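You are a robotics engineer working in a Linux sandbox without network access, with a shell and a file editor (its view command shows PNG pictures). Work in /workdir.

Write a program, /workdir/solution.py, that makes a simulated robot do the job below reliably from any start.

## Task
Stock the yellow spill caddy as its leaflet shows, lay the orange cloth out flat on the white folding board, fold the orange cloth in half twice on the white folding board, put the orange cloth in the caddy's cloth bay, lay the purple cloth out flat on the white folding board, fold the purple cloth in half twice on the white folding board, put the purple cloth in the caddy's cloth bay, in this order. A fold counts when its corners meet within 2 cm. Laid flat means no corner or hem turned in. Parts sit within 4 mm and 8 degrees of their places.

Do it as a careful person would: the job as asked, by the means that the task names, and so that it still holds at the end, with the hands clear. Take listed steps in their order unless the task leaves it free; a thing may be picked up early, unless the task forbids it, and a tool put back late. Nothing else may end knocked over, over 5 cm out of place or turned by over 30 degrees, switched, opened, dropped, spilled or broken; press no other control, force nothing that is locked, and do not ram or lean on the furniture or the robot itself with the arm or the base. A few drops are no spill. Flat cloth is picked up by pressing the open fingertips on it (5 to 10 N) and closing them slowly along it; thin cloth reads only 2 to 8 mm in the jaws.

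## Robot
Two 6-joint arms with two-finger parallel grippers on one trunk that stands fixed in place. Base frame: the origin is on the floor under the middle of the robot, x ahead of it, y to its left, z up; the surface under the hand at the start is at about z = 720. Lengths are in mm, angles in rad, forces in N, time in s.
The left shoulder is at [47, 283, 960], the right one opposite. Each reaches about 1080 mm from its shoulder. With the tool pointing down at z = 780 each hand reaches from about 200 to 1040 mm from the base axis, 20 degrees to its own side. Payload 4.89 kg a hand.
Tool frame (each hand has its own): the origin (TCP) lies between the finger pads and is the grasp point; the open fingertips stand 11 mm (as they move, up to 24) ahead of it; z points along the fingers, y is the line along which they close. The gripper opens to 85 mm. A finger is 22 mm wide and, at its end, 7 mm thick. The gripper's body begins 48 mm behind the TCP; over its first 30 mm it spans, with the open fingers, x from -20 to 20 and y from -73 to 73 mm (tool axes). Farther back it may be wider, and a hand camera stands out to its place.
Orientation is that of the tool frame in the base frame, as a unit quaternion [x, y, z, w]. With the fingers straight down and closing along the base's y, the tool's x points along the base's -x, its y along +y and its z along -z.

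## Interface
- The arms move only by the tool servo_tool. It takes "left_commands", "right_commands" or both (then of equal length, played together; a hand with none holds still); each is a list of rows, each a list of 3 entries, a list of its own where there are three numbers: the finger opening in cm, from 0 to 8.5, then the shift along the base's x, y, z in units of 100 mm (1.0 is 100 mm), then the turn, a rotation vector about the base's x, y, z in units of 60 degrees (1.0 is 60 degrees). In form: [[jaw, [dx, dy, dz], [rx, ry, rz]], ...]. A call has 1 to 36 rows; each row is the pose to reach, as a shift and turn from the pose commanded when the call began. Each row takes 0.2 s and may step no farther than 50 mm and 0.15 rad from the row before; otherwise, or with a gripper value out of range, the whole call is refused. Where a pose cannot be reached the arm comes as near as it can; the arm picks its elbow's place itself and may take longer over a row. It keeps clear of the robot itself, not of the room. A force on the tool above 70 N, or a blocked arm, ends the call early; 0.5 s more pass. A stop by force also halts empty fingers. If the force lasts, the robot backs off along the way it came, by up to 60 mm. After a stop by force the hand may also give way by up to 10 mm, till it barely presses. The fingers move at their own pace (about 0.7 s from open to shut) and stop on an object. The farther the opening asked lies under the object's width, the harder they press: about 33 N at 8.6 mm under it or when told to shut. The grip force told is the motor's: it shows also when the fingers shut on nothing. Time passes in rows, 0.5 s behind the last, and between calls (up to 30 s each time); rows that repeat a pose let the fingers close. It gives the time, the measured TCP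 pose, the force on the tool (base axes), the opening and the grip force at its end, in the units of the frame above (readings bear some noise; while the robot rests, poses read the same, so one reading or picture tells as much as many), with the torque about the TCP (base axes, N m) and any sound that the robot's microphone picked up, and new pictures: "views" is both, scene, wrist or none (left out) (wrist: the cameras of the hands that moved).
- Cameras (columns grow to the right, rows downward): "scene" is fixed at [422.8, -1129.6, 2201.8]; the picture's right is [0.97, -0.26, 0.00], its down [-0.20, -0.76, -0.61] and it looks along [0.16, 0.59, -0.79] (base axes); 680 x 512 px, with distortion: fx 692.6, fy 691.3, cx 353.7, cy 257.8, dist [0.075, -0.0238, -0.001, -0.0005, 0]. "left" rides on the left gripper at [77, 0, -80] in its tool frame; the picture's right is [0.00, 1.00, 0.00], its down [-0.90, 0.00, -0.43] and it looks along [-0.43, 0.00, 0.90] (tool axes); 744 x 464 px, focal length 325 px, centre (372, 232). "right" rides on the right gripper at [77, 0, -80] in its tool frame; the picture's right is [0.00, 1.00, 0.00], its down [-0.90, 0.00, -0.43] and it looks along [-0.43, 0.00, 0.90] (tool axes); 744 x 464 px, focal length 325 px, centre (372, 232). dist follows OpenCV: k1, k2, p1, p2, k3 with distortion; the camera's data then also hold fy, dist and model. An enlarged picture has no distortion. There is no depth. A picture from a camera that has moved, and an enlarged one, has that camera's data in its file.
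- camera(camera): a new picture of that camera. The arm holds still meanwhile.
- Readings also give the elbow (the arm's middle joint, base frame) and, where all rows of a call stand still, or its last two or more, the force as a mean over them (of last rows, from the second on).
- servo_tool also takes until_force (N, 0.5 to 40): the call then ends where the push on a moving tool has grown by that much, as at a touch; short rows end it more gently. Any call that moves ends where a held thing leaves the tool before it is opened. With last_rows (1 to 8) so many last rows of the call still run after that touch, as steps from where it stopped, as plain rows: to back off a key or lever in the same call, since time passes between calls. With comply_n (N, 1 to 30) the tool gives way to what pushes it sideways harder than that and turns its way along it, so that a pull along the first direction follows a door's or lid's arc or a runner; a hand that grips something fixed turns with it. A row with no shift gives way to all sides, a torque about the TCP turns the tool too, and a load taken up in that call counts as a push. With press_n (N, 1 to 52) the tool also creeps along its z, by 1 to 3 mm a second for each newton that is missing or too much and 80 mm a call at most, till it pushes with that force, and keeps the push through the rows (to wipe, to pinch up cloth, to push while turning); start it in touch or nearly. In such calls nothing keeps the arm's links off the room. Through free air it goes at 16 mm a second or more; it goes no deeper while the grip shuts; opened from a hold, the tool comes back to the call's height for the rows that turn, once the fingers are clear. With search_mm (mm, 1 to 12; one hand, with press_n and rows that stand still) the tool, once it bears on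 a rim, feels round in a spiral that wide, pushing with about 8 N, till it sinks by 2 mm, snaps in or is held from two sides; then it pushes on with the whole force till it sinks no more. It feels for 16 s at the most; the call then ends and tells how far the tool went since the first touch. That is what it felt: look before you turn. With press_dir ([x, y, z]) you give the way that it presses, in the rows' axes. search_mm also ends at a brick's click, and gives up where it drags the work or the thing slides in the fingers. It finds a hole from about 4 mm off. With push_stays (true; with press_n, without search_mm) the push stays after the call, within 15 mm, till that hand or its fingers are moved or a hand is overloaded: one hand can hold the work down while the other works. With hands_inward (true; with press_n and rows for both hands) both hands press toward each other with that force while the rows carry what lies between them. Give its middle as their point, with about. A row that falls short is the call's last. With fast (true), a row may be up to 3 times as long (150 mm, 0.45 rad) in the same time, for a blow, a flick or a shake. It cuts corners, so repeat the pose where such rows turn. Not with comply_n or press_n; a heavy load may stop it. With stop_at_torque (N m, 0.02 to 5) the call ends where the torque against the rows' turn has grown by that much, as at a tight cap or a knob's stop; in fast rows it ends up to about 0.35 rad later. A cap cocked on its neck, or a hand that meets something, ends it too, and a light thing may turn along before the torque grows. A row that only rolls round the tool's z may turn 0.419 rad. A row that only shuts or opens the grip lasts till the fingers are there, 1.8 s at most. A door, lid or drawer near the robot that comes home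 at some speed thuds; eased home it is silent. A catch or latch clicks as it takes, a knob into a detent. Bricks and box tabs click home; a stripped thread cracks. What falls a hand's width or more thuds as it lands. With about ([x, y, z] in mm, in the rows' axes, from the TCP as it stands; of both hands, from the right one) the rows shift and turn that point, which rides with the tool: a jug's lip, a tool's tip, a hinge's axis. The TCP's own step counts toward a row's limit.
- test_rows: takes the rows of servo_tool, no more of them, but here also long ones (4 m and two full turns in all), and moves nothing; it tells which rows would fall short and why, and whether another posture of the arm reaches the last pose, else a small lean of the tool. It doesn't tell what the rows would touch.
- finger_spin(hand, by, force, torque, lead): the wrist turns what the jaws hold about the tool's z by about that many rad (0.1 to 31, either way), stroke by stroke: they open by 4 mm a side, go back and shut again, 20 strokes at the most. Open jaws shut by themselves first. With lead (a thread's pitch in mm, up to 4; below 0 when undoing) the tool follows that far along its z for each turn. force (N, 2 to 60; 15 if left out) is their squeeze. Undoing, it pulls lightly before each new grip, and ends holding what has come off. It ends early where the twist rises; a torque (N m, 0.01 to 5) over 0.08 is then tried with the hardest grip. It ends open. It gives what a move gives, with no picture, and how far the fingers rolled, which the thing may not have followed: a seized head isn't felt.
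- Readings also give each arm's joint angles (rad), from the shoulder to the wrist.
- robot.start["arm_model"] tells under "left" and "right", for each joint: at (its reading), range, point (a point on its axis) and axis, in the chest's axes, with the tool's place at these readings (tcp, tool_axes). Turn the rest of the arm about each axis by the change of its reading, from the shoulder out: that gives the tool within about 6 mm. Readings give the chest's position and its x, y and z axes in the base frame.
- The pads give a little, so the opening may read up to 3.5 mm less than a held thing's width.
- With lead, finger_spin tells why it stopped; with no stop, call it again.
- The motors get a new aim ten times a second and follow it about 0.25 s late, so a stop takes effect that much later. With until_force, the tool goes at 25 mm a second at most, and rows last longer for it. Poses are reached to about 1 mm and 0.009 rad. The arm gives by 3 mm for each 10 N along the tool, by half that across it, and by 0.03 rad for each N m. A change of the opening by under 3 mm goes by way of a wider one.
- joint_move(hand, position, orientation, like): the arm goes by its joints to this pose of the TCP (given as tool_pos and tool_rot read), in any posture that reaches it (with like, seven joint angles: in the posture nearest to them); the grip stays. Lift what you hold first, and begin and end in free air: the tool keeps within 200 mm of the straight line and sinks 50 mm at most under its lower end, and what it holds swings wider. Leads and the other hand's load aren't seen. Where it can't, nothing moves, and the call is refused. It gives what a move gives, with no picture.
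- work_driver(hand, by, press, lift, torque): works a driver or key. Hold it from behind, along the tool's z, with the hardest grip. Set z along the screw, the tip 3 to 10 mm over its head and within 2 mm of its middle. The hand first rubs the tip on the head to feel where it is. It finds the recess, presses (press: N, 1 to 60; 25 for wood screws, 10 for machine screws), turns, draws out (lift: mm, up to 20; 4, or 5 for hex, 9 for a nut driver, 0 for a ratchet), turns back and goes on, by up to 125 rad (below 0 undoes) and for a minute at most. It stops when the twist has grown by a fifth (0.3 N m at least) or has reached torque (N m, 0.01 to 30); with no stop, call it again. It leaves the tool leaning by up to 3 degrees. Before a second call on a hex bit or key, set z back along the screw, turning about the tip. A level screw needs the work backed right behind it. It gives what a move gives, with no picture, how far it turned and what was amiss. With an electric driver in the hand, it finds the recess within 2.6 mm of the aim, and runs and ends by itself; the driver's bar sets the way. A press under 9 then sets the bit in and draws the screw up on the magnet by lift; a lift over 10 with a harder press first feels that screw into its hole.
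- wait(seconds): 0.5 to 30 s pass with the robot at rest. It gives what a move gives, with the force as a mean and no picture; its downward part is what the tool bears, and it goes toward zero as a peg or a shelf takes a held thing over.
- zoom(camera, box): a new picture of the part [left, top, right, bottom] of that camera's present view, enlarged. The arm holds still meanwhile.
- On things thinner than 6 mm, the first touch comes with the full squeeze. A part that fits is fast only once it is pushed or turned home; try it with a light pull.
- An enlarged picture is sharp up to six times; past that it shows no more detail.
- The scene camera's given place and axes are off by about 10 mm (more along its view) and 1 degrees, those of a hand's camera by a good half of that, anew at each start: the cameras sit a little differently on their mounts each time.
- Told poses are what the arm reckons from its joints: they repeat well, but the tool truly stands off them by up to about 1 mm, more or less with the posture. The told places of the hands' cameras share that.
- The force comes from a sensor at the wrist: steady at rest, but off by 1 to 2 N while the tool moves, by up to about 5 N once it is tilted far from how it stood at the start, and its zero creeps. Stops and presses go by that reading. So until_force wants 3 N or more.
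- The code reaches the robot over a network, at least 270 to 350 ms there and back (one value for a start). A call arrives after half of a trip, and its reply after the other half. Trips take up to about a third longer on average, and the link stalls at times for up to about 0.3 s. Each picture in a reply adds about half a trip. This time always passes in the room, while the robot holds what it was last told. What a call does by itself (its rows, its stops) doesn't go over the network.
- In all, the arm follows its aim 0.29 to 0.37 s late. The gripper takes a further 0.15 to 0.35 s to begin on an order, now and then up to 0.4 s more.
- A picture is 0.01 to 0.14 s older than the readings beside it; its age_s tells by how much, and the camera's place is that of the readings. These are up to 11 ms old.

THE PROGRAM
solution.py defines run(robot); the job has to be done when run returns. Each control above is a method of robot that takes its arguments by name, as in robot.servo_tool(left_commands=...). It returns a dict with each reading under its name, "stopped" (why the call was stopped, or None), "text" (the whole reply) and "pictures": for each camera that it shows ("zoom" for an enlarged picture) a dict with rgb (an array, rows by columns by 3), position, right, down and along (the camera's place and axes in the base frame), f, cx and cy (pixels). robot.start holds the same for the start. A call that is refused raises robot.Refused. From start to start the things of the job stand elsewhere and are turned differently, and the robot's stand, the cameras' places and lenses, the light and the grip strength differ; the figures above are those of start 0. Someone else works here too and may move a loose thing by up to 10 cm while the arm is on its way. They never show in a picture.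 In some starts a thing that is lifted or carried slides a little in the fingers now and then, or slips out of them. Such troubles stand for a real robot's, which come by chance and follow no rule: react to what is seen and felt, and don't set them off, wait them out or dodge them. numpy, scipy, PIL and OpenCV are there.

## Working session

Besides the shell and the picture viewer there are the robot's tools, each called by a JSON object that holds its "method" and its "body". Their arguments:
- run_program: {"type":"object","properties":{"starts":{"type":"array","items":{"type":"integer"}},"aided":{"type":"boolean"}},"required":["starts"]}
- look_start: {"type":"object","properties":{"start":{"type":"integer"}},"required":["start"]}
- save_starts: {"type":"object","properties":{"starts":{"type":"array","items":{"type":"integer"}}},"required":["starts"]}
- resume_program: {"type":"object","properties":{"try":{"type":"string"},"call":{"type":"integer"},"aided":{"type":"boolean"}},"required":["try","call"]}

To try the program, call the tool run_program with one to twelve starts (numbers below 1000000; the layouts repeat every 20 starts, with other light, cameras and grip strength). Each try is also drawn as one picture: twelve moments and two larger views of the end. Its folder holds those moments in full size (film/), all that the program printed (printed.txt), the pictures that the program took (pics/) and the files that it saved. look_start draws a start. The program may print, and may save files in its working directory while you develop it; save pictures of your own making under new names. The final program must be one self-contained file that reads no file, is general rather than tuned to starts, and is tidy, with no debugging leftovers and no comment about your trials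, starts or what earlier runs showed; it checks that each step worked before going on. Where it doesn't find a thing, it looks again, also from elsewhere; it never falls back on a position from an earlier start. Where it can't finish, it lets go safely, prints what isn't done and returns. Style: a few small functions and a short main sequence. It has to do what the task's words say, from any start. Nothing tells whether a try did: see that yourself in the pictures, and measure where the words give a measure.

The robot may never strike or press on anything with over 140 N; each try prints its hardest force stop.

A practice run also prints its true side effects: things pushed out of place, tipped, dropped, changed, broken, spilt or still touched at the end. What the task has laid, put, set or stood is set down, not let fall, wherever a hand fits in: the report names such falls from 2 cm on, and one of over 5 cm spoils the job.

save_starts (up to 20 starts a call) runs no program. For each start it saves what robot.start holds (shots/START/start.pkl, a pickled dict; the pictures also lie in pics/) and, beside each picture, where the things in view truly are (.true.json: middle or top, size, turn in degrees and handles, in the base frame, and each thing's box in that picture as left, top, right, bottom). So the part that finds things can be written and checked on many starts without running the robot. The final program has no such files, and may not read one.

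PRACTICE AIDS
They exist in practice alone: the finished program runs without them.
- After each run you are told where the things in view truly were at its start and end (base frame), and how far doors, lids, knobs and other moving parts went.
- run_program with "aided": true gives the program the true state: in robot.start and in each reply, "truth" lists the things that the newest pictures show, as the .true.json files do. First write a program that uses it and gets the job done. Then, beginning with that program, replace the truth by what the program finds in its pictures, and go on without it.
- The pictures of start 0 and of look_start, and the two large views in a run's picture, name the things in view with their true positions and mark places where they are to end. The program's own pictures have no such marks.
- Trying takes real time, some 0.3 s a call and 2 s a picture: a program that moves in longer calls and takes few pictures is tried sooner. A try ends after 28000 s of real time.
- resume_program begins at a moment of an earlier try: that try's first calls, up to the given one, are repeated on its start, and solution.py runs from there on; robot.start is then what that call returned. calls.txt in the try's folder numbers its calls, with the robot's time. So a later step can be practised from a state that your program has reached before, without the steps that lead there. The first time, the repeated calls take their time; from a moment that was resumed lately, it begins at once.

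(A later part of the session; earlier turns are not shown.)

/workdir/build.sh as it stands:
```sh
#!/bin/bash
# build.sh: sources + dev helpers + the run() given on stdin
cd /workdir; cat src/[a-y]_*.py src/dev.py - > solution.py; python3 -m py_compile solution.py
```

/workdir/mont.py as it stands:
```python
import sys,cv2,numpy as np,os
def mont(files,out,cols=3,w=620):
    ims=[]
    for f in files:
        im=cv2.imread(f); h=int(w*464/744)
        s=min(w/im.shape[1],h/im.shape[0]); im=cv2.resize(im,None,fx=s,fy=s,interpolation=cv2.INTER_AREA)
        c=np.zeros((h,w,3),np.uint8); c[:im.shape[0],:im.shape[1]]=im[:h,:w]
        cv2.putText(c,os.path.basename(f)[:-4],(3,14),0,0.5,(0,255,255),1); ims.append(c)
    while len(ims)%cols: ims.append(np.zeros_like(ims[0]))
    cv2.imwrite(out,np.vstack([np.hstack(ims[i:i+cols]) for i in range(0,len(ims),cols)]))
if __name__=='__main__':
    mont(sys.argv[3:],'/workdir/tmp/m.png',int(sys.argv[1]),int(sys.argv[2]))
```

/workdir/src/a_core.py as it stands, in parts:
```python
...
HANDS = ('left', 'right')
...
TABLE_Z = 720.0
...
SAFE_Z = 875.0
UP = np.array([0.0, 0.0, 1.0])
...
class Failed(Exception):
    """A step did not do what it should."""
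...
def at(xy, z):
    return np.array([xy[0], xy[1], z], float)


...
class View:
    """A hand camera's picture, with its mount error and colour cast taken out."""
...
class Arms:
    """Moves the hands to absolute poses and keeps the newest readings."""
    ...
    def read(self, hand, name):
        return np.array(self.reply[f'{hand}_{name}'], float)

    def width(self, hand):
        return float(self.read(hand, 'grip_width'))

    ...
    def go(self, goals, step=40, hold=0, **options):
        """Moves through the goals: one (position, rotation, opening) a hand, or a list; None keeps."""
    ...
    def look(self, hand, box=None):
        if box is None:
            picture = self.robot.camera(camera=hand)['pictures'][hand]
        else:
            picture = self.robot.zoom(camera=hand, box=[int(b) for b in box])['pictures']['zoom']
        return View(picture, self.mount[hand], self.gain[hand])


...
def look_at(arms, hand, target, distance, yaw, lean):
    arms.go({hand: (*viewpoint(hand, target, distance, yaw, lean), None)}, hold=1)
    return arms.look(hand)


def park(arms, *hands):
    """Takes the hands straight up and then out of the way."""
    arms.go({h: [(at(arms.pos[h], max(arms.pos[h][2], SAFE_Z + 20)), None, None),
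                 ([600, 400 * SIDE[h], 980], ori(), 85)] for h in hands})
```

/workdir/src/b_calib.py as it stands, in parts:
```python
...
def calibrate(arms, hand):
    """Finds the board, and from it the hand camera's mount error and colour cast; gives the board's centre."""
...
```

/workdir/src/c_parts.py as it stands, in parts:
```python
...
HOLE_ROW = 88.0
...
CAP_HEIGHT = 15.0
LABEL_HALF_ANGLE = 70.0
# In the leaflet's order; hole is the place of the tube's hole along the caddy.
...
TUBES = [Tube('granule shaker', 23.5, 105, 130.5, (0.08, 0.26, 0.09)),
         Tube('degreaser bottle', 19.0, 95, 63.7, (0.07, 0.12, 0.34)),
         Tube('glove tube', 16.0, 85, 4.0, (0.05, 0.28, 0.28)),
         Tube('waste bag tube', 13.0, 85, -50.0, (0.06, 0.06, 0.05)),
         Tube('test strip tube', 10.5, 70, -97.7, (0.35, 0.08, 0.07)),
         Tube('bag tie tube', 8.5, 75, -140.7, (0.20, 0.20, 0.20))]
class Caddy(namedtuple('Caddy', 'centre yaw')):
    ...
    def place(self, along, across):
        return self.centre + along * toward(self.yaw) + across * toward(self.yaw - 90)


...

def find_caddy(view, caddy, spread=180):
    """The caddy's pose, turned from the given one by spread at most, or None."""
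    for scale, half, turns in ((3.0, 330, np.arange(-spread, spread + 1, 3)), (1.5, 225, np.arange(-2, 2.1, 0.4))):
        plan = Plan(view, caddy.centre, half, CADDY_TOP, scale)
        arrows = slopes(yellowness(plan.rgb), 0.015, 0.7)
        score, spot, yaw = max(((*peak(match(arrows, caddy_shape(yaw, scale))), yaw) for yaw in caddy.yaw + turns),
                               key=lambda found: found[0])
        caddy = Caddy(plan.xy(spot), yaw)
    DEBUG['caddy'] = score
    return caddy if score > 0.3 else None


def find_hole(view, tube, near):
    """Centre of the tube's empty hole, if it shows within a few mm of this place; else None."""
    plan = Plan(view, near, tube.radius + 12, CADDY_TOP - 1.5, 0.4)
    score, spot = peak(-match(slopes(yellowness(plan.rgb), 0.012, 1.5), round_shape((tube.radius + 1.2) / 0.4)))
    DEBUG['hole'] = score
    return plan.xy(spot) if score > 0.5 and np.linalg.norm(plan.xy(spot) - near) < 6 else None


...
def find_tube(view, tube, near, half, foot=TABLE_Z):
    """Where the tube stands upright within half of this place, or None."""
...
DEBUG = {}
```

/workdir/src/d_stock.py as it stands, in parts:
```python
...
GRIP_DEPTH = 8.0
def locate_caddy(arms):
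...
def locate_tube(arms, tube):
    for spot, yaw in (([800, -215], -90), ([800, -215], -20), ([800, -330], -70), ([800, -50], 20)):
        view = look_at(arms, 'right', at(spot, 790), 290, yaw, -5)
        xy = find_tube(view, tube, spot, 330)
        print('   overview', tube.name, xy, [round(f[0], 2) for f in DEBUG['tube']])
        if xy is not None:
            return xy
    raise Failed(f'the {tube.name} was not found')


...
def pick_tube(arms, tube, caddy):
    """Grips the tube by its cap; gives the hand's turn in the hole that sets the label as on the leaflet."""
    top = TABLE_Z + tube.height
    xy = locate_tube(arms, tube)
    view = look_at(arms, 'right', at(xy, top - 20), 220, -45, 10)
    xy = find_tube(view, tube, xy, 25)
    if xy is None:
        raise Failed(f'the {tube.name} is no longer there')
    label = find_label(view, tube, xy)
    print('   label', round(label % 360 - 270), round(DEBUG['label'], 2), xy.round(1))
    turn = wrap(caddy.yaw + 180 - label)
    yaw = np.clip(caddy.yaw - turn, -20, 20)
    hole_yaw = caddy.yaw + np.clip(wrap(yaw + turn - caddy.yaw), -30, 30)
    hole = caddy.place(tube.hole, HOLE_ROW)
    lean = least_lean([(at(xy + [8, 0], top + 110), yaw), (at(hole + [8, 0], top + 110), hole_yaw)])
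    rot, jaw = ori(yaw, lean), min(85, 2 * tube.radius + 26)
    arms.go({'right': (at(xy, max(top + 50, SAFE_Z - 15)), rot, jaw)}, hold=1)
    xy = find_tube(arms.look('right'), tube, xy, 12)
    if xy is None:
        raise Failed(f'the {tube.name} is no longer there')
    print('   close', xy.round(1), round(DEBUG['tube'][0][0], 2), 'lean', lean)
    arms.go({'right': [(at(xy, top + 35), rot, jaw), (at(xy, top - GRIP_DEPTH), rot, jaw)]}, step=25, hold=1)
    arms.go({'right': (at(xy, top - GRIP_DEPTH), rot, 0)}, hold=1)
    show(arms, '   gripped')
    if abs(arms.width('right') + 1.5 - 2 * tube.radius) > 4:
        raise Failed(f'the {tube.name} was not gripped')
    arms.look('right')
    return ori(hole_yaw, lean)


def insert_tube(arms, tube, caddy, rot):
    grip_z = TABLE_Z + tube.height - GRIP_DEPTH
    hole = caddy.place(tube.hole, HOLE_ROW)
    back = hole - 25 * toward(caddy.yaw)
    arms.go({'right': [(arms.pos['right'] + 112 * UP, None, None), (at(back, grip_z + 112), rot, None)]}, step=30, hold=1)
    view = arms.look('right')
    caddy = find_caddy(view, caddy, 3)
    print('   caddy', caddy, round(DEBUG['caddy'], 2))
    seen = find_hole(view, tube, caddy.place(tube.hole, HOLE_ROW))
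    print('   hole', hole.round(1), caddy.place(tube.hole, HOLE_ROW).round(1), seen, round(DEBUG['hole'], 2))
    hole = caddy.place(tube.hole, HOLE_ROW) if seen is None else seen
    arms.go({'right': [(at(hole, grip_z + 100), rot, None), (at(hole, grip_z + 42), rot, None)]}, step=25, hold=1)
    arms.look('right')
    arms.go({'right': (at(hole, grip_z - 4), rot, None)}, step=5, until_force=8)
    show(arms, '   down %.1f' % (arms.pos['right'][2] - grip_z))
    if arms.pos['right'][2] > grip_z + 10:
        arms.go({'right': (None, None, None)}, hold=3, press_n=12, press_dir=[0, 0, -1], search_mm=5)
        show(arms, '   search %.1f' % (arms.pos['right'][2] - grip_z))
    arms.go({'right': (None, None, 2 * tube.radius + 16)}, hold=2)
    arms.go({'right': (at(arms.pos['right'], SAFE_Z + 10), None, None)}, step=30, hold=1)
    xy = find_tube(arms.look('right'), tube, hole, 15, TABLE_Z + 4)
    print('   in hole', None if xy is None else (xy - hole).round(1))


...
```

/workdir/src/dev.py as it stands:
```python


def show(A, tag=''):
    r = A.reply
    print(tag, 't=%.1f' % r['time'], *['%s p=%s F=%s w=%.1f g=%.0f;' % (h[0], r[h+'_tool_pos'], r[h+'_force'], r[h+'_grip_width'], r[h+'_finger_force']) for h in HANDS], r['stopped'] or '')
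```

```bash
cd /workdir; python3 mont.py 3 560 $(ls runs/036_start7/pics/*.png | grep -v 000_ | tail -6)
```

```text
(no output)
```

View /workdir/tmp/m.png

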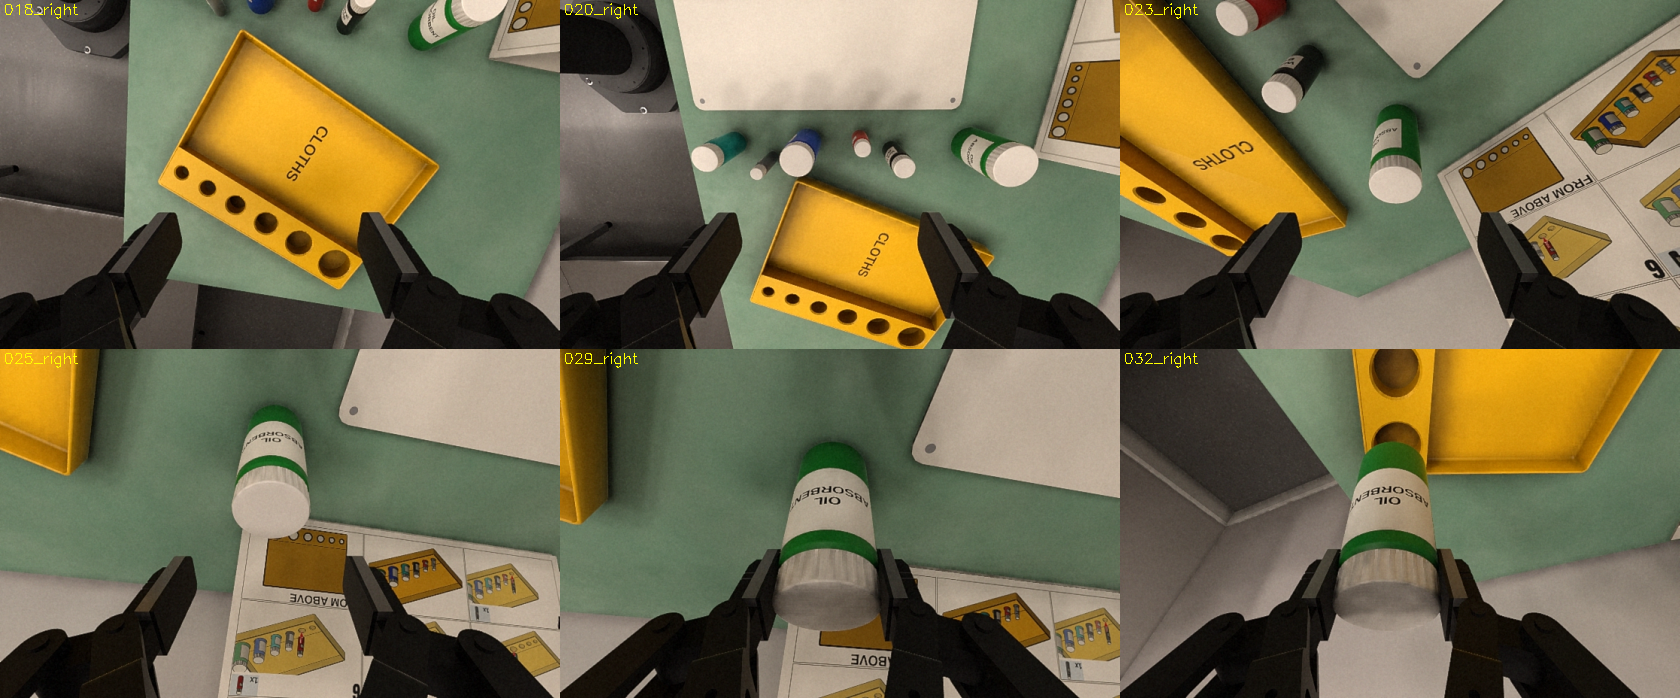

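```bash
cd /workdir; python3 - <<'E'
s=open('src/d_stock.py').read()
i=s.index('def insert_tube')
s=s[:i]+'''def sight_hole(arms, tube, caddy, rot):
    """Looks at the tube's hole from beside it; gives the caddy's pose and the hole's centre."""
    for back in (50, 90, 30):
        beside = at(caddy.place(tube.hole - back, HOLE_ROW - 70), TABLE_Z + tube.height + 104)
        arms.go({'right': (beside, rot, None)}, step=30, hold=1)
        view = arms.look('right')
        caddy = find_caddy(view, caddy, 3, 0.2) or caddy
        hole = find_hole(view, tube, caddy.place(tube.hole, HOLE_ROW))
        print('   hole', caddy.place(tube.hole, HOLE_ROW).round(1), hole, round(DEBUG['caddy'], 2), round(DEBUG['hole'], 2))
        if hole is not None:
            return caddy, hole
        caddy = locate_caddy(arms)
    raise Failed(f'the hole for the {tube.name} was not found')


def insert_tube(arms, tube, caddy, rot):
    grip_z = TABLE_Z + tube.height - GRIP_DEPTH
    arms.go({'right': (arms.pos['right'] + 112 * UP, None, None)}, step=30)
    caddy, hole = sight_hole(arms, tube, caddy, rot)
    arms.go({'right': [(at(hole, grip_z + 110), rot, None), (at(hole, grip_z + 40), rot, None)]}, step=25, hold=1)
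    arms.look('right')
    arms.go({'right': (at(hole, grip_z - 4), rot, None)}, step=5, until_force=8)
    show(arms, '   down %.1f' % (arms.pos['right'][2] - grip_z))
    if arms.pos['right'][2] > grip_z + 10:
        arms.go({'right': (None, None, None)}, hold=3, press_n=12, press_dir=[0, 0, -1], search_mm=5)
        show(arms, '   search %.1f' % (arms.pos['right'][2] - grip_z))
    arms.go({'right': (None, None, 2 * tube.radius + 16)}, hold=2)
    arms.go({'right': (at(arms.pos['right'], SAFE_Z + 10), None, None)}, step=30, hold=1)
    xy = find_tube(arms.look('right'), tube, hole, 15, TABLE_Z + 4)
    print('   in hole', None if xy is None else (xy - hole).round(1))
    return caddy


def stock_caddy(arms):
    caddy = locate_caddy(arms)
    for tube in TUBES:
        for attempt in range(3):
            try:
                caddy = insert_tube(arms, tube, caddy, pick_tube(arms, tube, caddy))
                break
            except Failed as trouble:
                print('TROUBLE', trouble, arms.reply['text'][-300:] if arms.reply['stopped'] else '')
                arms.look('right')
                arms.go({'right': [(None, None, 85), (at(arms.pos['right'], 930), None, 85)]})
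'''
s=s.replace("[round(f[0], 2) for f in DEBUG['tube']]","np.round([f[0] for f in DEBUG['tube']], 2)")
open('src/d_stock.py','w').write(s)
s=open('src/c_parts.py').read()
s=s.replace("spread=180):","spread=180, least=0.4):").replace("score > 0.3 else","score > least else")
open('src/c_parts.py','w').write(s)
s=open('src/dev.py').read()
s+='''
np.set_printoptions(precision=1, suppress=True, linewidth=200)
_print = print
def print(*a, **k):
    with open('log.txt', 'a') as f:
        _print(*a, **k, file=f)
    if a and str(a[0]).startswith(('TROUBLE', 'Not done', 'DONE')): _print(*a, **k)
'''
open('src/dev.py','w').write(s)
E
./build.sh <<'EOF'
def run(robot):
    arms=Arms(robot)
    park(arms,*HANDS)
    print(calibrate(arms,'right'), arms.mount['right'].round(2), arms.gain['right'].round(3))
    stock_caddy(arms)
    park(arms,'right'); locate_caddy(arms)
EOF
```

```text
(no output)
```

{"method": "run_program", "body": {"starts": [7,1,2,4], "aided": true}}

```text
start 7: the program ran to its end; ended at 218 s after 125 calls; force stops 0; side effects: none; picture: runs/037_start7/film.png
truly, at the start (base frame, mm): spill caddy middle [845.0, -418.0, 735.0], turned -113.0 degrees; granule shaker middle [984.0, -198.0, 772.0], turned -77.0 degrees; degreaser bottle middle [756.0, -195.0, 767.0], turned -85.0 degrees; glove tube middle [652.0, -196.0, 762.0], turned -92.0 degrees; waste bag tube middle [876.0, -207.0, 762.0], turned -92.0 degrees; test strip tube middle [829.0, -188.0, 755.0], turned -73.0 degrees; bag tie tube middle [704.0, -217.0, 757.0], turned -93.0 degrees; orange cloth middle [704.0, 321.0, 736.0], its own corners [[745.0, 402.0, 721.0], [621.0, 398.0, 721.0], [648.0, 230.0, 724.0], [787.0, 245.0, 747.0]], 34% lying open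; white folding board top [785.0, 30.0, 723.0], turned -90.0 degrees; caddy's cloth bay top [857.0, -390.0, 724.0], turned -113.0 degrees; purple cloth middle [919.0, 318.0, 733.0], its own corners [[958.0, 425.0, 732.0], [866.0, 414.0, 721.0], [864.0, 229.0, 721.0], [1009.0, 255.0, 721.0]], 34% lying open
truly, at the end (base frame, mm): spill caddy middle [845.0, -418.0, 735.0], turned -113.0 degrees; granule shaker middle [932.0, -551.0, 776.0], turned -111.0 degrees; degreaser bottle middle [870.0, -524.0, 771.0], turned -110.0 degrees; glove tube middle [815.0, -501.0, 766.0], turned -109.0 degrees; waste bag tube middle [765.0, -479.0, 766.0], turned -110.0 degrees; test strip tube middle [720.0, -461.0, 759.0], turned -110.0 degrees; bag tie tube middle [681.0, -444.0, 761.0], turned -111.0 degrees; orange cloth middle [704.0, 321.0, 736.0], its own corners [[745.0, 402.0, 721.0], [621.0, 398.0, 721.0], [648.0, 230.0, 724.0], [787.0, 245.0, 747.0]], 34% lying open; white folding board top [785.0, 30.0, 723.0], turned -90.0 degrees; caddy's cloth bay top [857.0, -390.0, 724.0], turned -113.0 degrees; purple cloth middle [919.0, 318.0, 733.0], its own corners [[958.0, 425.0, 732.0], [866.0, 414.0, 721.0], [864.0, 229.0, 721.0], [1009.0, 255.0, 721.0]], 34% lying open

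start 1: the program ran to its end; ended at 232 s after 136 calls; force stops 0; side effects: none; picture: runs/037_start1/film.png
truly, at the start (base frame, mm): spill caddy middle [842.0, -416.0, 735.0], turned -93.0 degrees; granule shaker middle [929.0, -235.0, 772.0], turned -104.0 degrees; degreaser bottle middle [765.0, -204.0, 767.0], turned -98.0 degrees; glove tube middle [621.0, -204.0, 762.0], turned -89.0 degrees; waste bag tube middle [819.0, -241.0, 762.0], turned -72.0 degrees; test strip tube middle [871.0, -215.0, 755.0], turned -110.0 degrees; bag tie tube middle [671.0, -207.0, 757.0], turned -89.0 degrees; orange cloth middle [704.0, 321.0, 736.0], its own corners [[745.0, 402.0, 721.0], [621.0, 398.0, 721.0], [648.0, 230.0, 724.0], [787.0, 245.0, 747.0]], 34% lying open; white folding board top [785.0, 30.0, 723.0], turned -90.0 degrees; caddy's cloth bay top [844.0, -385.0, 724.0], turned -93.0 degrees; purple cloth middle [919.0, 318.0, 733.0], its own corners [[958.0, 425.0, 732.0], [866.0, 414.0, 721.0], [864.0, 229.0, 721.0], [1009.0, 255.0, 721.0]], 34% lying open
truly, at the end (base frame, mm): spill caddy middle [842.0, -416.0, 735.0], turned -93.0 degrees; granule shaker middle [969.0, -509.0, 776.0], turned -90.0 degrees; degreaser bottle middle [901.0, -506.0, 771.0], turned -87.0 degrees; glove tube middle [843.0, -503.0, 766.0], turned -89.0 degrees; waste bag tube middle [837.0, -325.0, 752.0], turned 107.0 degrees; test strip tube middle [741.0, -499.0, 759.0], turned -87.0 degrees; bag tie tube middle [697.0, -497.0, 761.0], turned -90.0 degrees; orange cloth middle [704.0, 321.0, 736.0], its own corners [[745.0, 402.0, 721.0], [621.0, 398.0, 721.0], [648.0, 230.0, 724.0], [787.0, 245.0, 747.0]], 34% lying open; caddy's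 cloth bay top [844.0, -385.0, 724.0], turned -93.0 degrees; purple cloth middle [919.0, 318.0, 733.0], its own corners [[958.0, 425.0, 732.0], [866.0, 414.0, 721.0], [864.0, 229.0, 721.0], [1009.0, 255.0, 721.0]], 34% lying open
TROUBLE a move was stopped (stopped in row 8 (right hand): the held thing left the tool; the commanded pose is now the measured one) 459.0, 1325.9]
right joints allow a turn about the tool's z of: [3.142, -2.793]
chest position: [0.1, 0.0, 960.1]
chest axes: [[1.0, -0.0001, 0.0], [0.0001, 1.0, 0.0], [0.0, 0.0, 1.0]]
heard: thud
stopped in row 8 (right hand): the held thing left the tool; the commanded pose is now the measured one
TROUBLE the waste bag tube is no longer there 
TROUBLE the waste bag tube is no longer there

start 2: the program ran to its end; ended at 212 s after 125 calls; force stops 0; side effects: none; picture: runs/037_start2/film.png
truly, at the start (base frame, mm): spill caddy middle [829.0, -390.0, 735.0], turned -83.0 degrees; granule shaker middle [948.0, -196.0, 772.0], turned -84.0 degrees; degreaser bottle middle [755.0, -203.0, 767.0], turned -77.0 degrees; glove tube middle [627.0, -210.0, 762.0], turned -108.0 degrees; waste bag tube middle [891.0, -209.0, 762.0], turned -98.0 degrees; test strip tube middle [846.0, -195.0, 755.0], turned -91.0 degrees; bag tie tube middle [691.0, -184.0, 757.0], turned -79.0 degrees; orange cloth middle [704.0, 321.0, 736.0], its own corners [[745.0, 402.0, 721.0], [621.0, 398.0, 721.0], [648.0, 230.0, 724.0], [787.0, 245.0, 747.0]], 34% lying open; white folding board top [785.0, 30.0, 723.0], turned -90.0 degrees; caddy's cloth bay top [825.0, -359.0, 724.0], turned -83.0 degrees; purple cloth middle [919.0, 318.0, 733.0], its own corners [[958.0, 425.0, 732.0], [866.0,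 414.0, 721.0], [864.0, 229.0, 721.0], [1009.0, 255.0, 721.0]], 34% lying open
truly, at the end (base frame, mm): spill caddy middle [829.0, -390.0, 735.0], turned -83.0 degrees; granule shaker middle [969.0, -461.0, 776.0], turned -80.0 degrees; degreaser bottle middle [903.0, -470.0, 771.0], turned -79.0 degrees; glove tube middle [844.0, -476.0, 766.0], turned -79.0 degrees; waste bag tube middle [789.0, -483.0, 766.0], turned -78.0 degrees; test strip tube middle [742.0, -489.0, 759.0], turned -77.0 degrees; bag tie tube middle [699.0, -494.0, 761.0], turned -80.0 degrees; orange cloth middle [704.0, 321.0, 736.0], its own corners [[745.0, 402.0, 721.0], [621.0, 398.0, 721.0], [648.0, 230.0, 724.0], [787.0, 245.0, 747.0]], 34% lying open; white folding board top [785.0, 30.0, 723.0], turned -90.0 degrees; caddy's cloth bay top [825.0, -359.0, 724.0], turned -83.0 degrees; purple cloth middle [919.0, 318.0, 733.0], its own corners [[958.0, 425.0, 732.0], [866.0, 414.0, 721.0], [864.0, 229.0, 721.0], [1009.0, 255.0, 721.0]], 34% lying open

start 4: the program ran to its end; ended at 215 s after 125 calls; force stops 0; side effects: none; picture: runs/037_start4/film.png
truly, at the start (base frame, mm): spill caddy middle [891.0, -396.0, 735.0], turned -88.0 degrees; granule shaker middle [985.0, -197.0, 772.0], turned -106.0 degrees; degreaser bottle middle [763.0, -212.0, 767.0], turned -121.0 degrees; glove tube middle [670.0, -272.0, 762.0], turned -103.0 degrees; waste bag tube middle [910.0, -229.0, 762.0], turned -82.0 degrees; test strip tube middle [853.0, -223.0, 755.0], turned -81.0 degrees; bag tie tube middle [653.0, -219.0, 757.0], turned -106.0 degrees; orange cloth middle [704.0, 321.0, 736.0], its own corners [[745.0, 402.0, 721.0], [621.0,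 398.0, 721.0], [648.0, 230.0, 724.0], [787.0, 245.0, 747.0]], 34% lying open; white folding board top [785.0, 30.0, 723.0], turned -90.0 degrees; caddy's cloth bay top [890.0, -365.0, 724.0], turned -88.0 degrees; purple cloth middle [919.0, 318.0, 733.0], its own corners [[958.0, 425.0, 732.0], [866.0, 414.0, 721.0], [864.0, 229.0, 721.0], [1009.0, 255.0, 721.0]], 34% lying open
truly, at the end (base frame, mm): spill caddy middle [891.0, -396.0, 735.0], turned -88.0 degrees; granule shaker middle [1024.0, -478.0, 776.0], turned -81.0 degrees; degreaser bottle middle [957.0, -481.0, 771.0], turned -73.0 degrees; glove tube middle [898.0, -484.0, 766.0], turned -82.0 degrees; waste bag tube middle [844.0, -485.0, 766.0], turned -83.0 degrees; test strip tube middle [795.0, -487.0, 759.0], turned -82.0 degrees; bag tie tube middle [752.0, -489.0, 761.0], turned -83.0 degrees; orange cloth middle [704.0, 321.0, 736.0], its own corners [[745.0, 402.0, 721.0], [621.0, 398.0, 721.0], [648.0, 230.0, 724.0], [787.0, 245.0, 747.0]], 34% lying open; white folding board top [785.0, 30.0, 723.0], turned -90.0 degrees; caddy's cloth bay top [890.0, -365.0, 724.0], turned -88.0 degrees; purple cloth middle [919.0, 318.0, 733.0], its own corners [[958.0, 425.0, 732.0], [866.0, 414.0, 721.0], [864.0, 229.0, 721.0], [1009.0, 255.0, 721.0]], 34% lying open
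```

```bash
cd /workdir; ls runs/037_start7; cat runs/037_start7/log.txt | cut -c1-200
```

```text
calls.txt
film
film.png
log.txt
pics
printed.txt
solution.py
[785.1  27.6] [ 6.7  5.2 -0.1  0.3 -0.6  0. ] [1.  1.1 1.2]
   overview granule shaker [ 982.1 -199.4] [0.9 0.2 0.1]
   label -79 1.25 [ 983.3 -199.8]
   close [ 982.5 -200.2] 0.8 lean 20
   gripped t=42.9 l p=[599.6, 399.9, 979.9] F=[0.8, 0.4, 0.3] w=85.2 g=0; r p=[982.6, -199.9, 817.4] F=[-1.1, 0.4, -0.8] w=46.8 g=22; 
   hole [ 928.8 -552.7] [ 930.  -552.2] 0.34 0.95
   down 4.5 t=55.4 l p=[599.7, 399.9, 979.9] F=[1.1, 0.3, 1.1] w=85.2 g=0; r p=[930.5, -551.8, 821.5] F=[0.4, 1.0, 1.0] w=46.8 g=22; stopped in row 9 (right hand): the force on the tool changed by as 
   in hole [0.9 0.2]
   overview degreaser bottle [ 756.1 -196.1] [0.8 0.3 0.2]
   label -88 1.1 [ 755.5 -196. ]
   close [ 755.1 -196.1] 0.95 lean 0
   gripped t=74.1 l p=[599.6, 399.9, 979.9] F=[1.0, 1.4, 0.8] w=85.2 g=0; r p=[755.6, -195.4, 806.4] F=[0.1, 0.0, 0.1] w=37.9 g=22; 
   hole [ 865.6 -526.2] [ 868.4 -525.4] 0.47 0.96
   down 3.3 t=86.3 l p=[599.7, 399.9, 979.9] F=[1.4, 0.7, 0.6] w=85.2 g=0; r p=[868.6, -525.0, 810.3] F=[0.1, -0.5, 0.8] w=37.9 g=22; stopped in row 9 (right hand): the force on the tool changed by as
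   in hole [-0.2  0.5]
   overview glove tube [ 651.7 -197.1] [0.9 0.3 0.2]
   label -96 1.15 [ 651.1 -196.6]
   close [ 650.9 -196.4] 0.89 lean 0
   gripped t=104.5 l p=[599.7, 399.9, 979.9] F=[0.8, 1.1, 1.3] w=85.2 g=0; r p=[650.9, -196.8, 797.6] F=[0.6, 0.6, 0.1] w=31.9 g=22; 
   hole [ 812.5 -503.4] [ 813.2 -501.6] 0.63 0.97
   down 4.7 t=116.7 l p=[599.6, 400.0, 979.9] F=[1.1, 0.2, 1.0] w=85.2 g=0; r p=[814.0, -501.6, 801.7] F=[0.4, 0.1, 1.4] w=31.9 g=22; stopped in row 9 (right hand): the force on the tool changed by as
   in hole [ 0.1 -0.4]
   overview waste bag tube [ 874.8 -207.7] [0.9 0.2 0.4]
   label -95 1.29 [ 875.2 -207.6]
   close [ 874.7 -208.1] 0.96 lean 0
   gripped t=134.7 l p=[599.6, 400.0, 980.0] F=[1.1, 0.9, 0.8] w=85.2 g=0; r p=[875.7, -208.3, 797.3] F=[-0.3, 0.0, 0.5] w=25.9 g=22; 
   hole [ 762.5 -481.9] [ 763.4 -480.5] 0.54 0.97
   down 4.4 t=146.9 l p=[599.6, 399.9, 980.0] F=[0.9, 0.8, 0.8] w=85.2 g=0; r p=[763.8, -480.4, 801.4] F=[0.1, 0.1, 1.2] w=25.9 g=21; stopped in row 9 (right hand): the force on the tool changed by as
   in hole [0.  0.2]
   overview test strip tube [ 828.9 -189.3] [0.8 0.3 0.3]
   label -76 1.31 [ 828.7 -189.4]
   close [ 828.4 -189.8] 0.94 lean 0
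   gripped t=165.3 l p=[599.5, 399.9, 980.0] F=[1.6, 0.4, 0.7] w=85.2 g=0; r p=[828.7, -189.0, 782.1] F=[0.4, -0.3, 2.4] w=20.9 g=22; 
   hole [ 717.7 -462.7] [ 719.3 -461.6] 0.47 0.98
   down 4.1 t=177.4 l p=[599.6, 399.9, 980.0] F=[1.4, 0.2, 0.8] w=85.2 g=0; r p=[719.5, -461.9, 786.1] F=[0.3, -0.2, 1.5] w=20.9 g=22; stopped in row 9 (right hand): the force on the tool changed by a
   in hole [-0.3 -0.6]
   overview bag tie tube [ 704.1 -218.2] [0.9 0.6 0.6]
   label -95 0.57 [ 703.5 -217.6]
   close [ 703.1 -217.8] 0.95 lean 0
   gripped t=195.7 l p=[599.6, 399.9, 980.0] F=[1.0, 1.2, 0.1] w=85.2 g=0; r p=[702.8, -217.9, 787.6] F=[0.5, 0.2, -0.5] w=16.8 g=22; 
   hole [ 677.9 -445.5] [ 679.7 -444.8] 0.35 0.98
   down 4.1 t=207.2 l p=[599.6, 399.9, 980.0] F=[1.5, 0.3, 0.9] w=85.2 g=0; r p=[680.0, -444.9, 791.1] F=[-0.1, 0.2, 1.1] w=16.8 g=22; stopped in row 9 (right hand): the force on the tool changed by a
   in hole [ 0.7 -0.6]
```

```bash
cd /workdir; grep -n -A14 "overview waste" runs/037_start1/log.txt | cut -c1-190 | head -40; grep -h "gripped\|down" runs/037_start[124]/log.txt | sed 's/l p=.*; r//' | cut -c1-100; grep -h label runs/037_start[124]/log.txt | tr '\n' ' '; ls runs/037_start1/pics/*.png | tr '\n' ' ' | sed 's/runs.037_start1.pics.//g'; sed -n 66,82p runs/037_start1/calls.txt
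```

```text
23:   overview waste bag tube [ 818.8 -241. ] [0.9 0.5 0.4]
24-   label -76 1.46 [ 818.7 -240.8]
25-   close [ 818.7 -240.8] 0.94 lean 0
26-   gripped t=130.2 l p=[599.8, 400.4, 980.3] F=[0.4, 0.0, -0.1] w=85.1 g=0; r p=[818.5, -240.4, 797.0] F=[-0.1, 0.4, -0.2] w=26.0 g=30; 
27-TROUBLE a move was stopped (stopped in row 8 (right hand): the held thing left the tool; the commanded pose is now the measured one) 459.0, 1325.9]
28-right joints allow a turn about the tool's z of: [3.142, -2.793]
29-chest position: [0.1, 0.0, 960.1]
30-chest axes: [[1.0, -0.0001, 0.0], [0.0001, 1.0, 0.0], [0.0, 0.0, 1.0]]
31-heard: thud
32-stopped in row 8 (right hand): the held thing left the tool; the commanded pose is now the measured one
33:   overview waste bag tube [ 840.3 -270.9] [0.8 0.5 0.3]
34-   label 41 -0.15 [ 828.2 -272.7]
35-TROUBLE the waste bag tube is no longer there 
36:   overview waste bag tube [ 840.6 -271.1] [0.8 0.5 0.4]
37-   label 41 -0.16 [ 828.4 -272.8]
38-TROUBLE the waste bag tube is no longer there 
39-   overview test strip tube [ 870.5 -215. ] [0.8 0.3 0.3]
40-   label -115 0.93 [ 871.  -214.7]
41-   close [ 871.1 -214.5] 0.96 lean 0
42-   gripped t=178.6 l p=[599.9, 400.1, 980.4] F=[-0.3, -0.2, -0.7] w=85.1 g=0; r p=[871.1, -214.5, 782.6] F=[0.1, 0.5, -0.8] w=20.7 g=30; 
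43-   hole [ 737.5 -499.8] [ 740.  -498.8] 0.46 0.98
44-   down 4.6 t=190.8 l p=[599.8, 400.2, 980.4] F=[0.1, 0.3, -0.2] w=85.1 g=0; r p=[740.2, -498.9, 786.6] F=[0.3, 0.8, 1.6] w=20.7 g=30; stopped in row 9 (right hand): the force on the tool
45-   in hole [0.4 0.5]
46-   overview bag tie tube [ 671.6 -205.9] [0.9 0.5 0.5]
47-   label -92 0.6 [ 671.7 -206.1]
48-   close [ 671.1 -206.2] 0.93 lean 0
49-   gripped t=209.2 l p=[599.9, 400.0, 980.4] F=[0.0, 0.7, -0.3] w=85.1 g=0; r p=[670.8, -205.7, 786.8] F=[0.4, 0.5, -0.2] w=16.8 g=30; 
50-   hole [ 694.1 -498.4] [ 696.9 -497.2] 0.3 0.97
   gripped t=41.1  p=[929.5, -234.3, 816.4] F=[-0.3, 0.6, -0.5] w=46.8 g=29; 
   down 3.6 t=52.7  p=[969.9, -509.6, 820.6] F=[-1.1, 1.0, 0.5] w=46.8 g=30; stopped in row 9 (right
   gripped t=70.2  p=[765.5, -203.1, 807.6] F=[-0.4, -0.1, 0.2] w=37.5 g=30; 
   down 4.7 t=82.1  p=[902.5, -506.7, 811.7] F=[-0.7, -0.5, 0.4] w=37.5 g=29; stopped in row 9 (righ
   gripped t=100.0  p=[620.6, -203.1, 797.0] F=[-0.4, 0.3, 0.1] w=31.9 g=30; 
   down 4.0 t=112.1  p=[842.1, -503.4, 801.0] F=[0.3, 0.4, 0.6] w=31.9 g=30; stopped in row 9 (right
   gripped t=130.2  p=[818.5, -240.4, 797.0] F=[-0.1, 0.4, -0.2] w=26.0 g=30; 
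   gripped t=178.6  p=[871.1, -214.5, 782.6] F=[0.1, 0.5, -0.8] w=20.7 g=30; 
   down 4.6 t=190.8  p=[740.2, -498.9, 786.6] F=[0.3, 0.8, 1.6] w=20.7 g=30; stopped in row 9 (right
   gripped t=209.2  p=[670.8, -205.7, 786.8] F=[0.4, 0.5, -0.2] w=16.8 g=30; 
   down 4.0 t=221.1  p=[697.3, -497.4, 791.0] F=[0.3, 0.7, 1.3] w=16.8 g=30; stopped in row 9 (right
   gripped t=42.2  p=[946.5, -195.3, 816.9] F=[0.1, 0.5, -0.4] w=46.8 g=31; 
   down 3.9 t=53.5  p=[968.4, -461.6, 820.9] F=[-0.7, 0.1, 1.7] w=46.8 g=31; stopped in row 9 (right
   gripped t=71.7  p=[754.8, -202.6, 807.6] F=[-0.3, 0.7, 0.6] w=38.0 g=32; 
   down 4.4 t=83.3  p=[902.5, -470.0, 811.4] F=[-0.8, -0.2, 0.6] w=38.0 g=32; stopped in row 9 (righ
   gripped t=100.8  p=[627.0, -209.8, 797.3] F=[-0.8, 0.5, 1.2] w=32.0 g=32; 
   down 4.1 t=112.3  p=[843.0, -476.6, 801.1] F=[-0.1, -0.1, 1.8] w=32.0 g=32; stopped in row 9 (rig
   gripped t=129.9  p=[890.9, -208.9, 797.7] F=[-0.5, 0.5, 2.9] w=26.0 g=32; 
   down 4.6 t=141.7  p=[788.7, -483.1, 801.6] F=[0.2, 0.3, 0.7] w=26.0 g=32; stopped in row 9 (right
   gripped t=159.4  p=[846.3, -194.6, 782.0] F=[0.0, 0.0, 0.5] w=20.8 g=31; 
   down 3.9 t=171.4  p=[740.9, -489.0, 785.9] F=[-0.8, 0.2, 1.7] w=20.8 g=31; stopped in row 9 (righ
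   gripped t=190.0  p=[690.0, -183.1, 786.3] F=[-0.7, 0.6, 0.7] w=16.8 g=32; 
   down 3.3 t=201.7  p=[698.0, -493.8, 790.3] F=[-0.2, 1.3, 2.2] w=16.8 g=31; stopped in row 9 (righ
   gripped t=41.1  p=[986.8, -197.8, 816.9] F=[0.0, 0.6, -0.8] w=46.6 g=22; 
   down 4.1 t=53.2  p=[1026.1, -479.5, 821.1] F=[1.7, 0.0, -0.2] w=46.6 g=22; stopped in row 9 (righ
   gripped t=72.0  p=[764.0, -212.1, 808.1] F=[0.2, -0.2, 2.3] w=37.7 g=21; 
   down 5.4 t=83.8  p=[958.4, -481.8, 812.4] F=[0.6, 0.5, 0.4] w=37.7 g=22; stopped in row 9 (right 
   gripped t=101.8  p=[670.7, -272.1, 796.5] F=[0.5, 0.3, 0.0] w=31.4 g=22; 
   down 3.5 t=113.6  p=[898.0, -484.3, 800.5] F=[0.6, 0.6, 1.2] w=31.4 g=22; stopped in row 9 (right
   gripped t=132.1  p=[910.8, -229.1, 796.6] F=[0.7, 0.3, 0.1] w=25.9 g=22; 
   down 2.8 t=143.8  p=[844.2, -485.5, 799.8] F=[1.1, -1.1, 0.9] w=25.9 g=22; stopped in row 9 (righ
   gripped t=162.3  p=[853.6, -223.6, 781.7] F=[0.1, 0.2, 0.2] w=20.7 g=21; 
   down 3.7 t=174.3  p=[795.7, -487.2, 785.7] F=[0.1, 0.4, 1.4] w=20.7 g=22; stopped in row 9 (right
   gripped t=192.5  p=[654.3, -218.4, 787.3] F=[0.8, -0.1, 0.5] w=16.6 g=22; 
   down 4.3 t=204.2  p=[753.1, -489.1, 791.3] F=[0.7, -0.1, 1.0] w=16.6 g=22; stopped in row 9 (righ
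   label -107 0.99 [ 929.5 -234.7]    label -102 1.15 [ 764.7 -203.5]    label -92 1.23 [ 621.4 -203.3]    label -76 1.46 [ 818.7 -240.8]    label 41 -0.15 [ 828.2 -272.7]    label 41 -0.16 [ 828.4 -272.8]    label -115 0.93 [ 871.  -214.7]    label -92 0.6 [ 671.7 -206.1]    label -87 1.19 [ 947.1 -195.4]    label -81 1.27 [ 754.9 -202.5]    label -112 0.81 [ 627.1 -209.6]    label -103 1.11 [ 891.1 -209. ]    label -97 1.03 [ 845.9 -194.6]    label -83 0.46 [ 690.6 -183.4]    label -113 1.01 [ 985.8 -198.4]    label -135 0.14 [ 763.8 -212.9]    label -108 0.86 [ 671.  -272.7]    label -88 1.3 [ 910.6 -229.5]    label -87 1.12 [ 854.  -224.2]    label -111 0.27 [ 654.2 -218.9] 000_left.png 000_right.png 000_scene.png 004_right.png 006_right.png 009_right.png 011_right.png 014_right.png 018_right.png 020_right.png 023_right.png 026_right.png 029_right.png 033_right.png 036_right.png 041_right.png 044_right.png 046_right.png 049_right.png 052_right.png 056_right.png 059_right.png 064_right.png 067_right.png 069_right.png 072_right.png 075_right.png 079_right.png 082_right.png 087_right.png 089_right.png 092_right.png 094_right.png 098_right.png 101_right.png 105_right.png 107_right.png 110_right.png 111_right.png 114_right.png 117_right.png 119_right.png 120_right.png 124_right.png 126_right.png 128_right.png 132_right.png 135_right.png 137_right.png 142_right.png 144_right.png 147_right.png 149_right.png 152_right.png 156_right.png 158_right.png 162_right.png 166_right.png 66 114.0 s servo_tool
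67 115.8 s servo_tool
68 116.1 s camera
69 119.6 s servo_tool
70 120.0 s camera
71 122.7 s servo_tool
72 123.0 s camera
73 126.0 s servo_tool
74 126.3 s camera
75 128.2 s servo_tool
76 130.2 s servo_tool
77 130.5 s camera
78 132.4 s servo_tool
79 135.1 s servo_tool
80 135.4 s camera
81 138.0 s servo_tool
82 141.3 s servo_tool
```

```bash
cd /workdir; python3 mont.py 2 600 runs/037_start1/pics/{105,107,110}_right.png runs/037_start4/pics/046_right.png
```

```text
[ WARN:0@0.080] global loadsave.cpp:275 findDecoder imread_('runs/037_start4/pics/046_right.png'): can't open/read file: check file path/integrity
Traceback (most recent call last):
  File "/workdir/mont.py", line 12, in <module>
    mont(sys.argv[3:],'/workdir/tmp/m.png',int(sys.argv[1]),int(sys.argv[2]))
    ~~~~^^^^^^^^^^^^^^^^^^^^^^^^^^^^^^^^^^^^^^^^^^^^^^^^^^^^^^^^^^^^^^^^^^^^^
  File "/workdir/mont.py", line 6, in mont
    s=min(w/im.shape[1],h/im.shape[0]); im=cv2.resize(im,None,fx=s,fy=s,interpolation=cv2.INTER_AREA)
            ^^^^^^^^
AttributeError: 'NoneType' object has no attribute 'shape'
```

View /workdir/tmp/m.png

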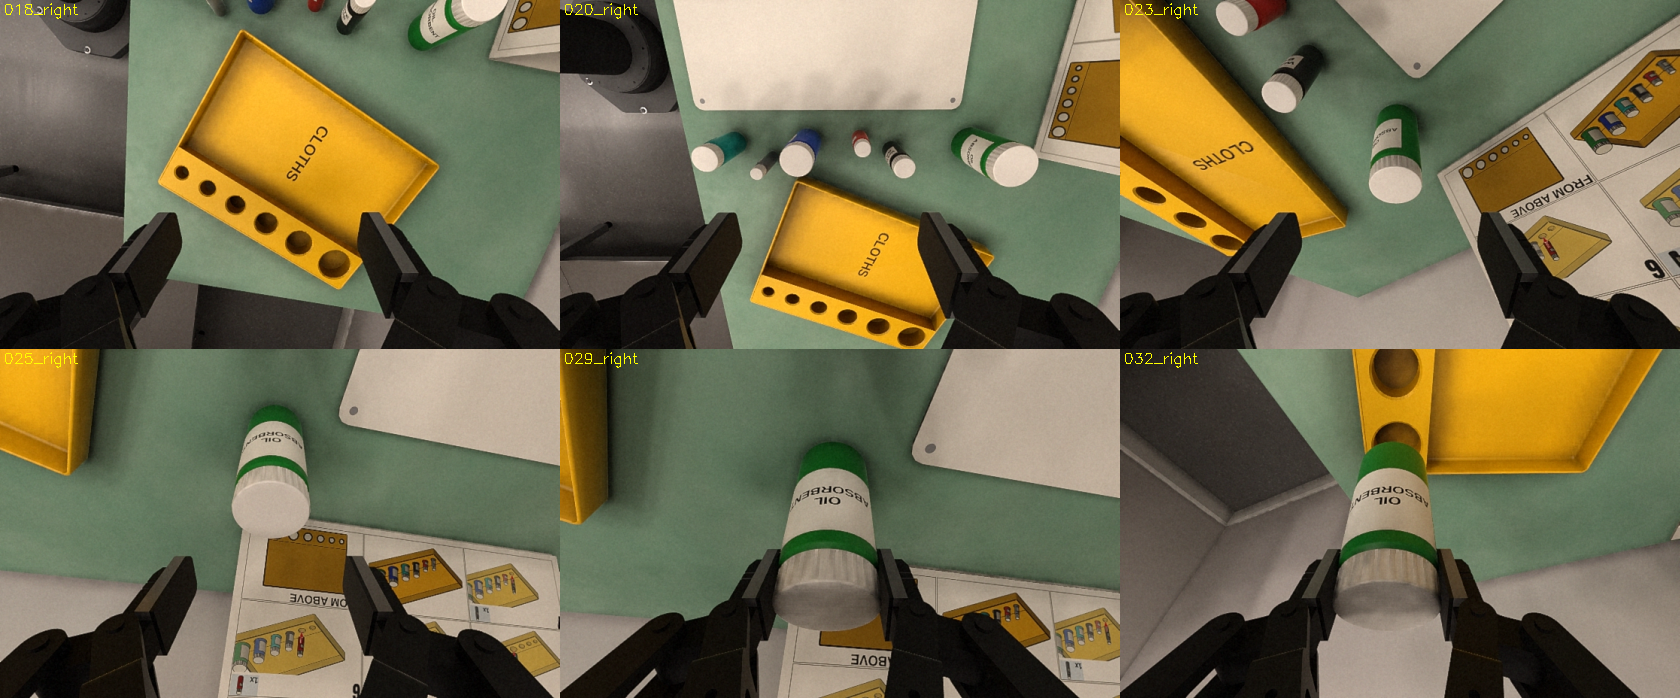

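```bash
cd /workdir; rm -f tmp/m.png; sed -i 's/^def mont(files,out,cols=3,w=620):/def mont(files,out,cols=3,w=620):\n    if os.path.exists(out): os.remove(out)/' mont.py; python3 mont.py 2 600 runs/037_start1/pics/{105,107,110}_right.png $(ls runs/037_start4/pics/*_right.png | sed -n 16p)
```

```text
(no output)
```

View /workdir/tmp/m.png

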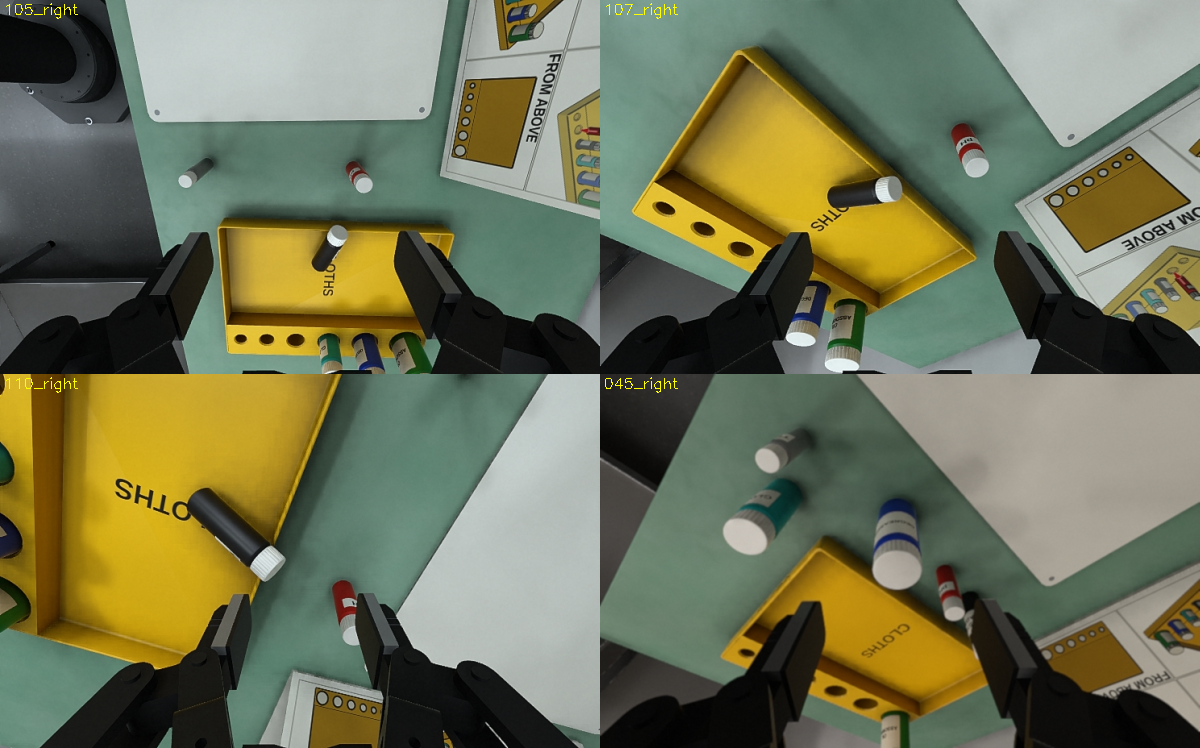

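```bash
cd /workdir; python3 - <<'E'
s=open('src/c_parts.py').read().replace('LABEL_HALF_ANGLE = 70.0','LABEL_HALF_ANGLE = 74.0')
open('src/c_parts.py','w').write(s)
s=open('src/d_stock.py').read()
s=s.replace("220, -45, 10)","220, -60, 10)")
i=s.index('def sight_hole'); j=s.index("    arms.go({'right': (at(hole, grip_z - 4)")
s=s[:i]+'''def held(arms, tube, tag):
    r = arms.robot.camera(camera='right')
    for t in r.get('truth', []):
        if t['name'] == tube.name:
            print('   HELD', tag, (np.array(t['centre']) - arms.pos['right']).round(1), 'expect', GRIP_DEPTH - tube.height / 2, 'tilt', t['tilt'])
    return View(r['pictures']['right'], arms.mount['right'], arms.gain['right'])


def insert_tube(arms, tube, caddy, rot):
    grip_z = TABLE_Z + tube.height - GRIP_DEPTH
    z = grip_z + 44
    beside = at(caddy.place(tube.hole - 30, HOLE_ROW - 60), z)
    arms.go({'right': [(at(arms.pos['right'], z), None, None), (beside, rot, None)]}, step=30, hold=1)
    view = held(arms, tube, 'beside')
    hole = find_hole(view, tube, caddy.place(tube.hole, HOLE_ROW))
    print('   hole', caddy.place(tube.hole, HOLE_ROW).round(1), hole, round(DEBUG['hole'], 2))
    if hole is None:
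        raise SystemExit('no hole')
    arms.go({'right': (at(hole, z), rot, None)}, step=25, hold=1)
    held(arms, tube, 'over')
'''+s[j:]
s=s.replace('''                arms.look('right')
                arms.go({'right': [(None, None, 85), (at(arms.pos['right'], 930), None, 85)]})
''','''                arms.look('right')
                arms.go({'right': [(None, None, 85), (at(arms.pos['right'], 930), None, 85)]})
                if arms.width('right') > 0 and 'left the tool' in str(trouble):
                    for yaw in (-90, 0, 60):
                        look_at(arms, 'right', at(arms.pos['right'][:2] if yaw == -90 else spot, 740), 300, yaw, -5)
                        spot = next((t['centre'] for t in arms.robot.camera(camera='scene')['truth'] if t['name'] == tube.name), [800, -330])
                    print('TROUBLE', [t for t in arms.robot.camera(camera='right')['truth'] if t['name'] == tube.name])
                    break
''').replace("print('TROUBLE', trouble, arms.reply['text'][-300:] if arms.reply['stopped'] else '')","print('TROUBLE', tube.name, trouble, arms.pos['right'], arms.reply['time'])")
open('src/d_stock.py','w').write(s)
E
./build.sh <<'EOF'
def run(robot):
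    arms=Arms(robot)
    park(arms,*HANDS)
    print(calibrate(arms,'right'), arms.mount['right'].round(2), arms.gain['right'].round(3))
    stock_caddy(arms)
EOF
```

```text
(no output)
```

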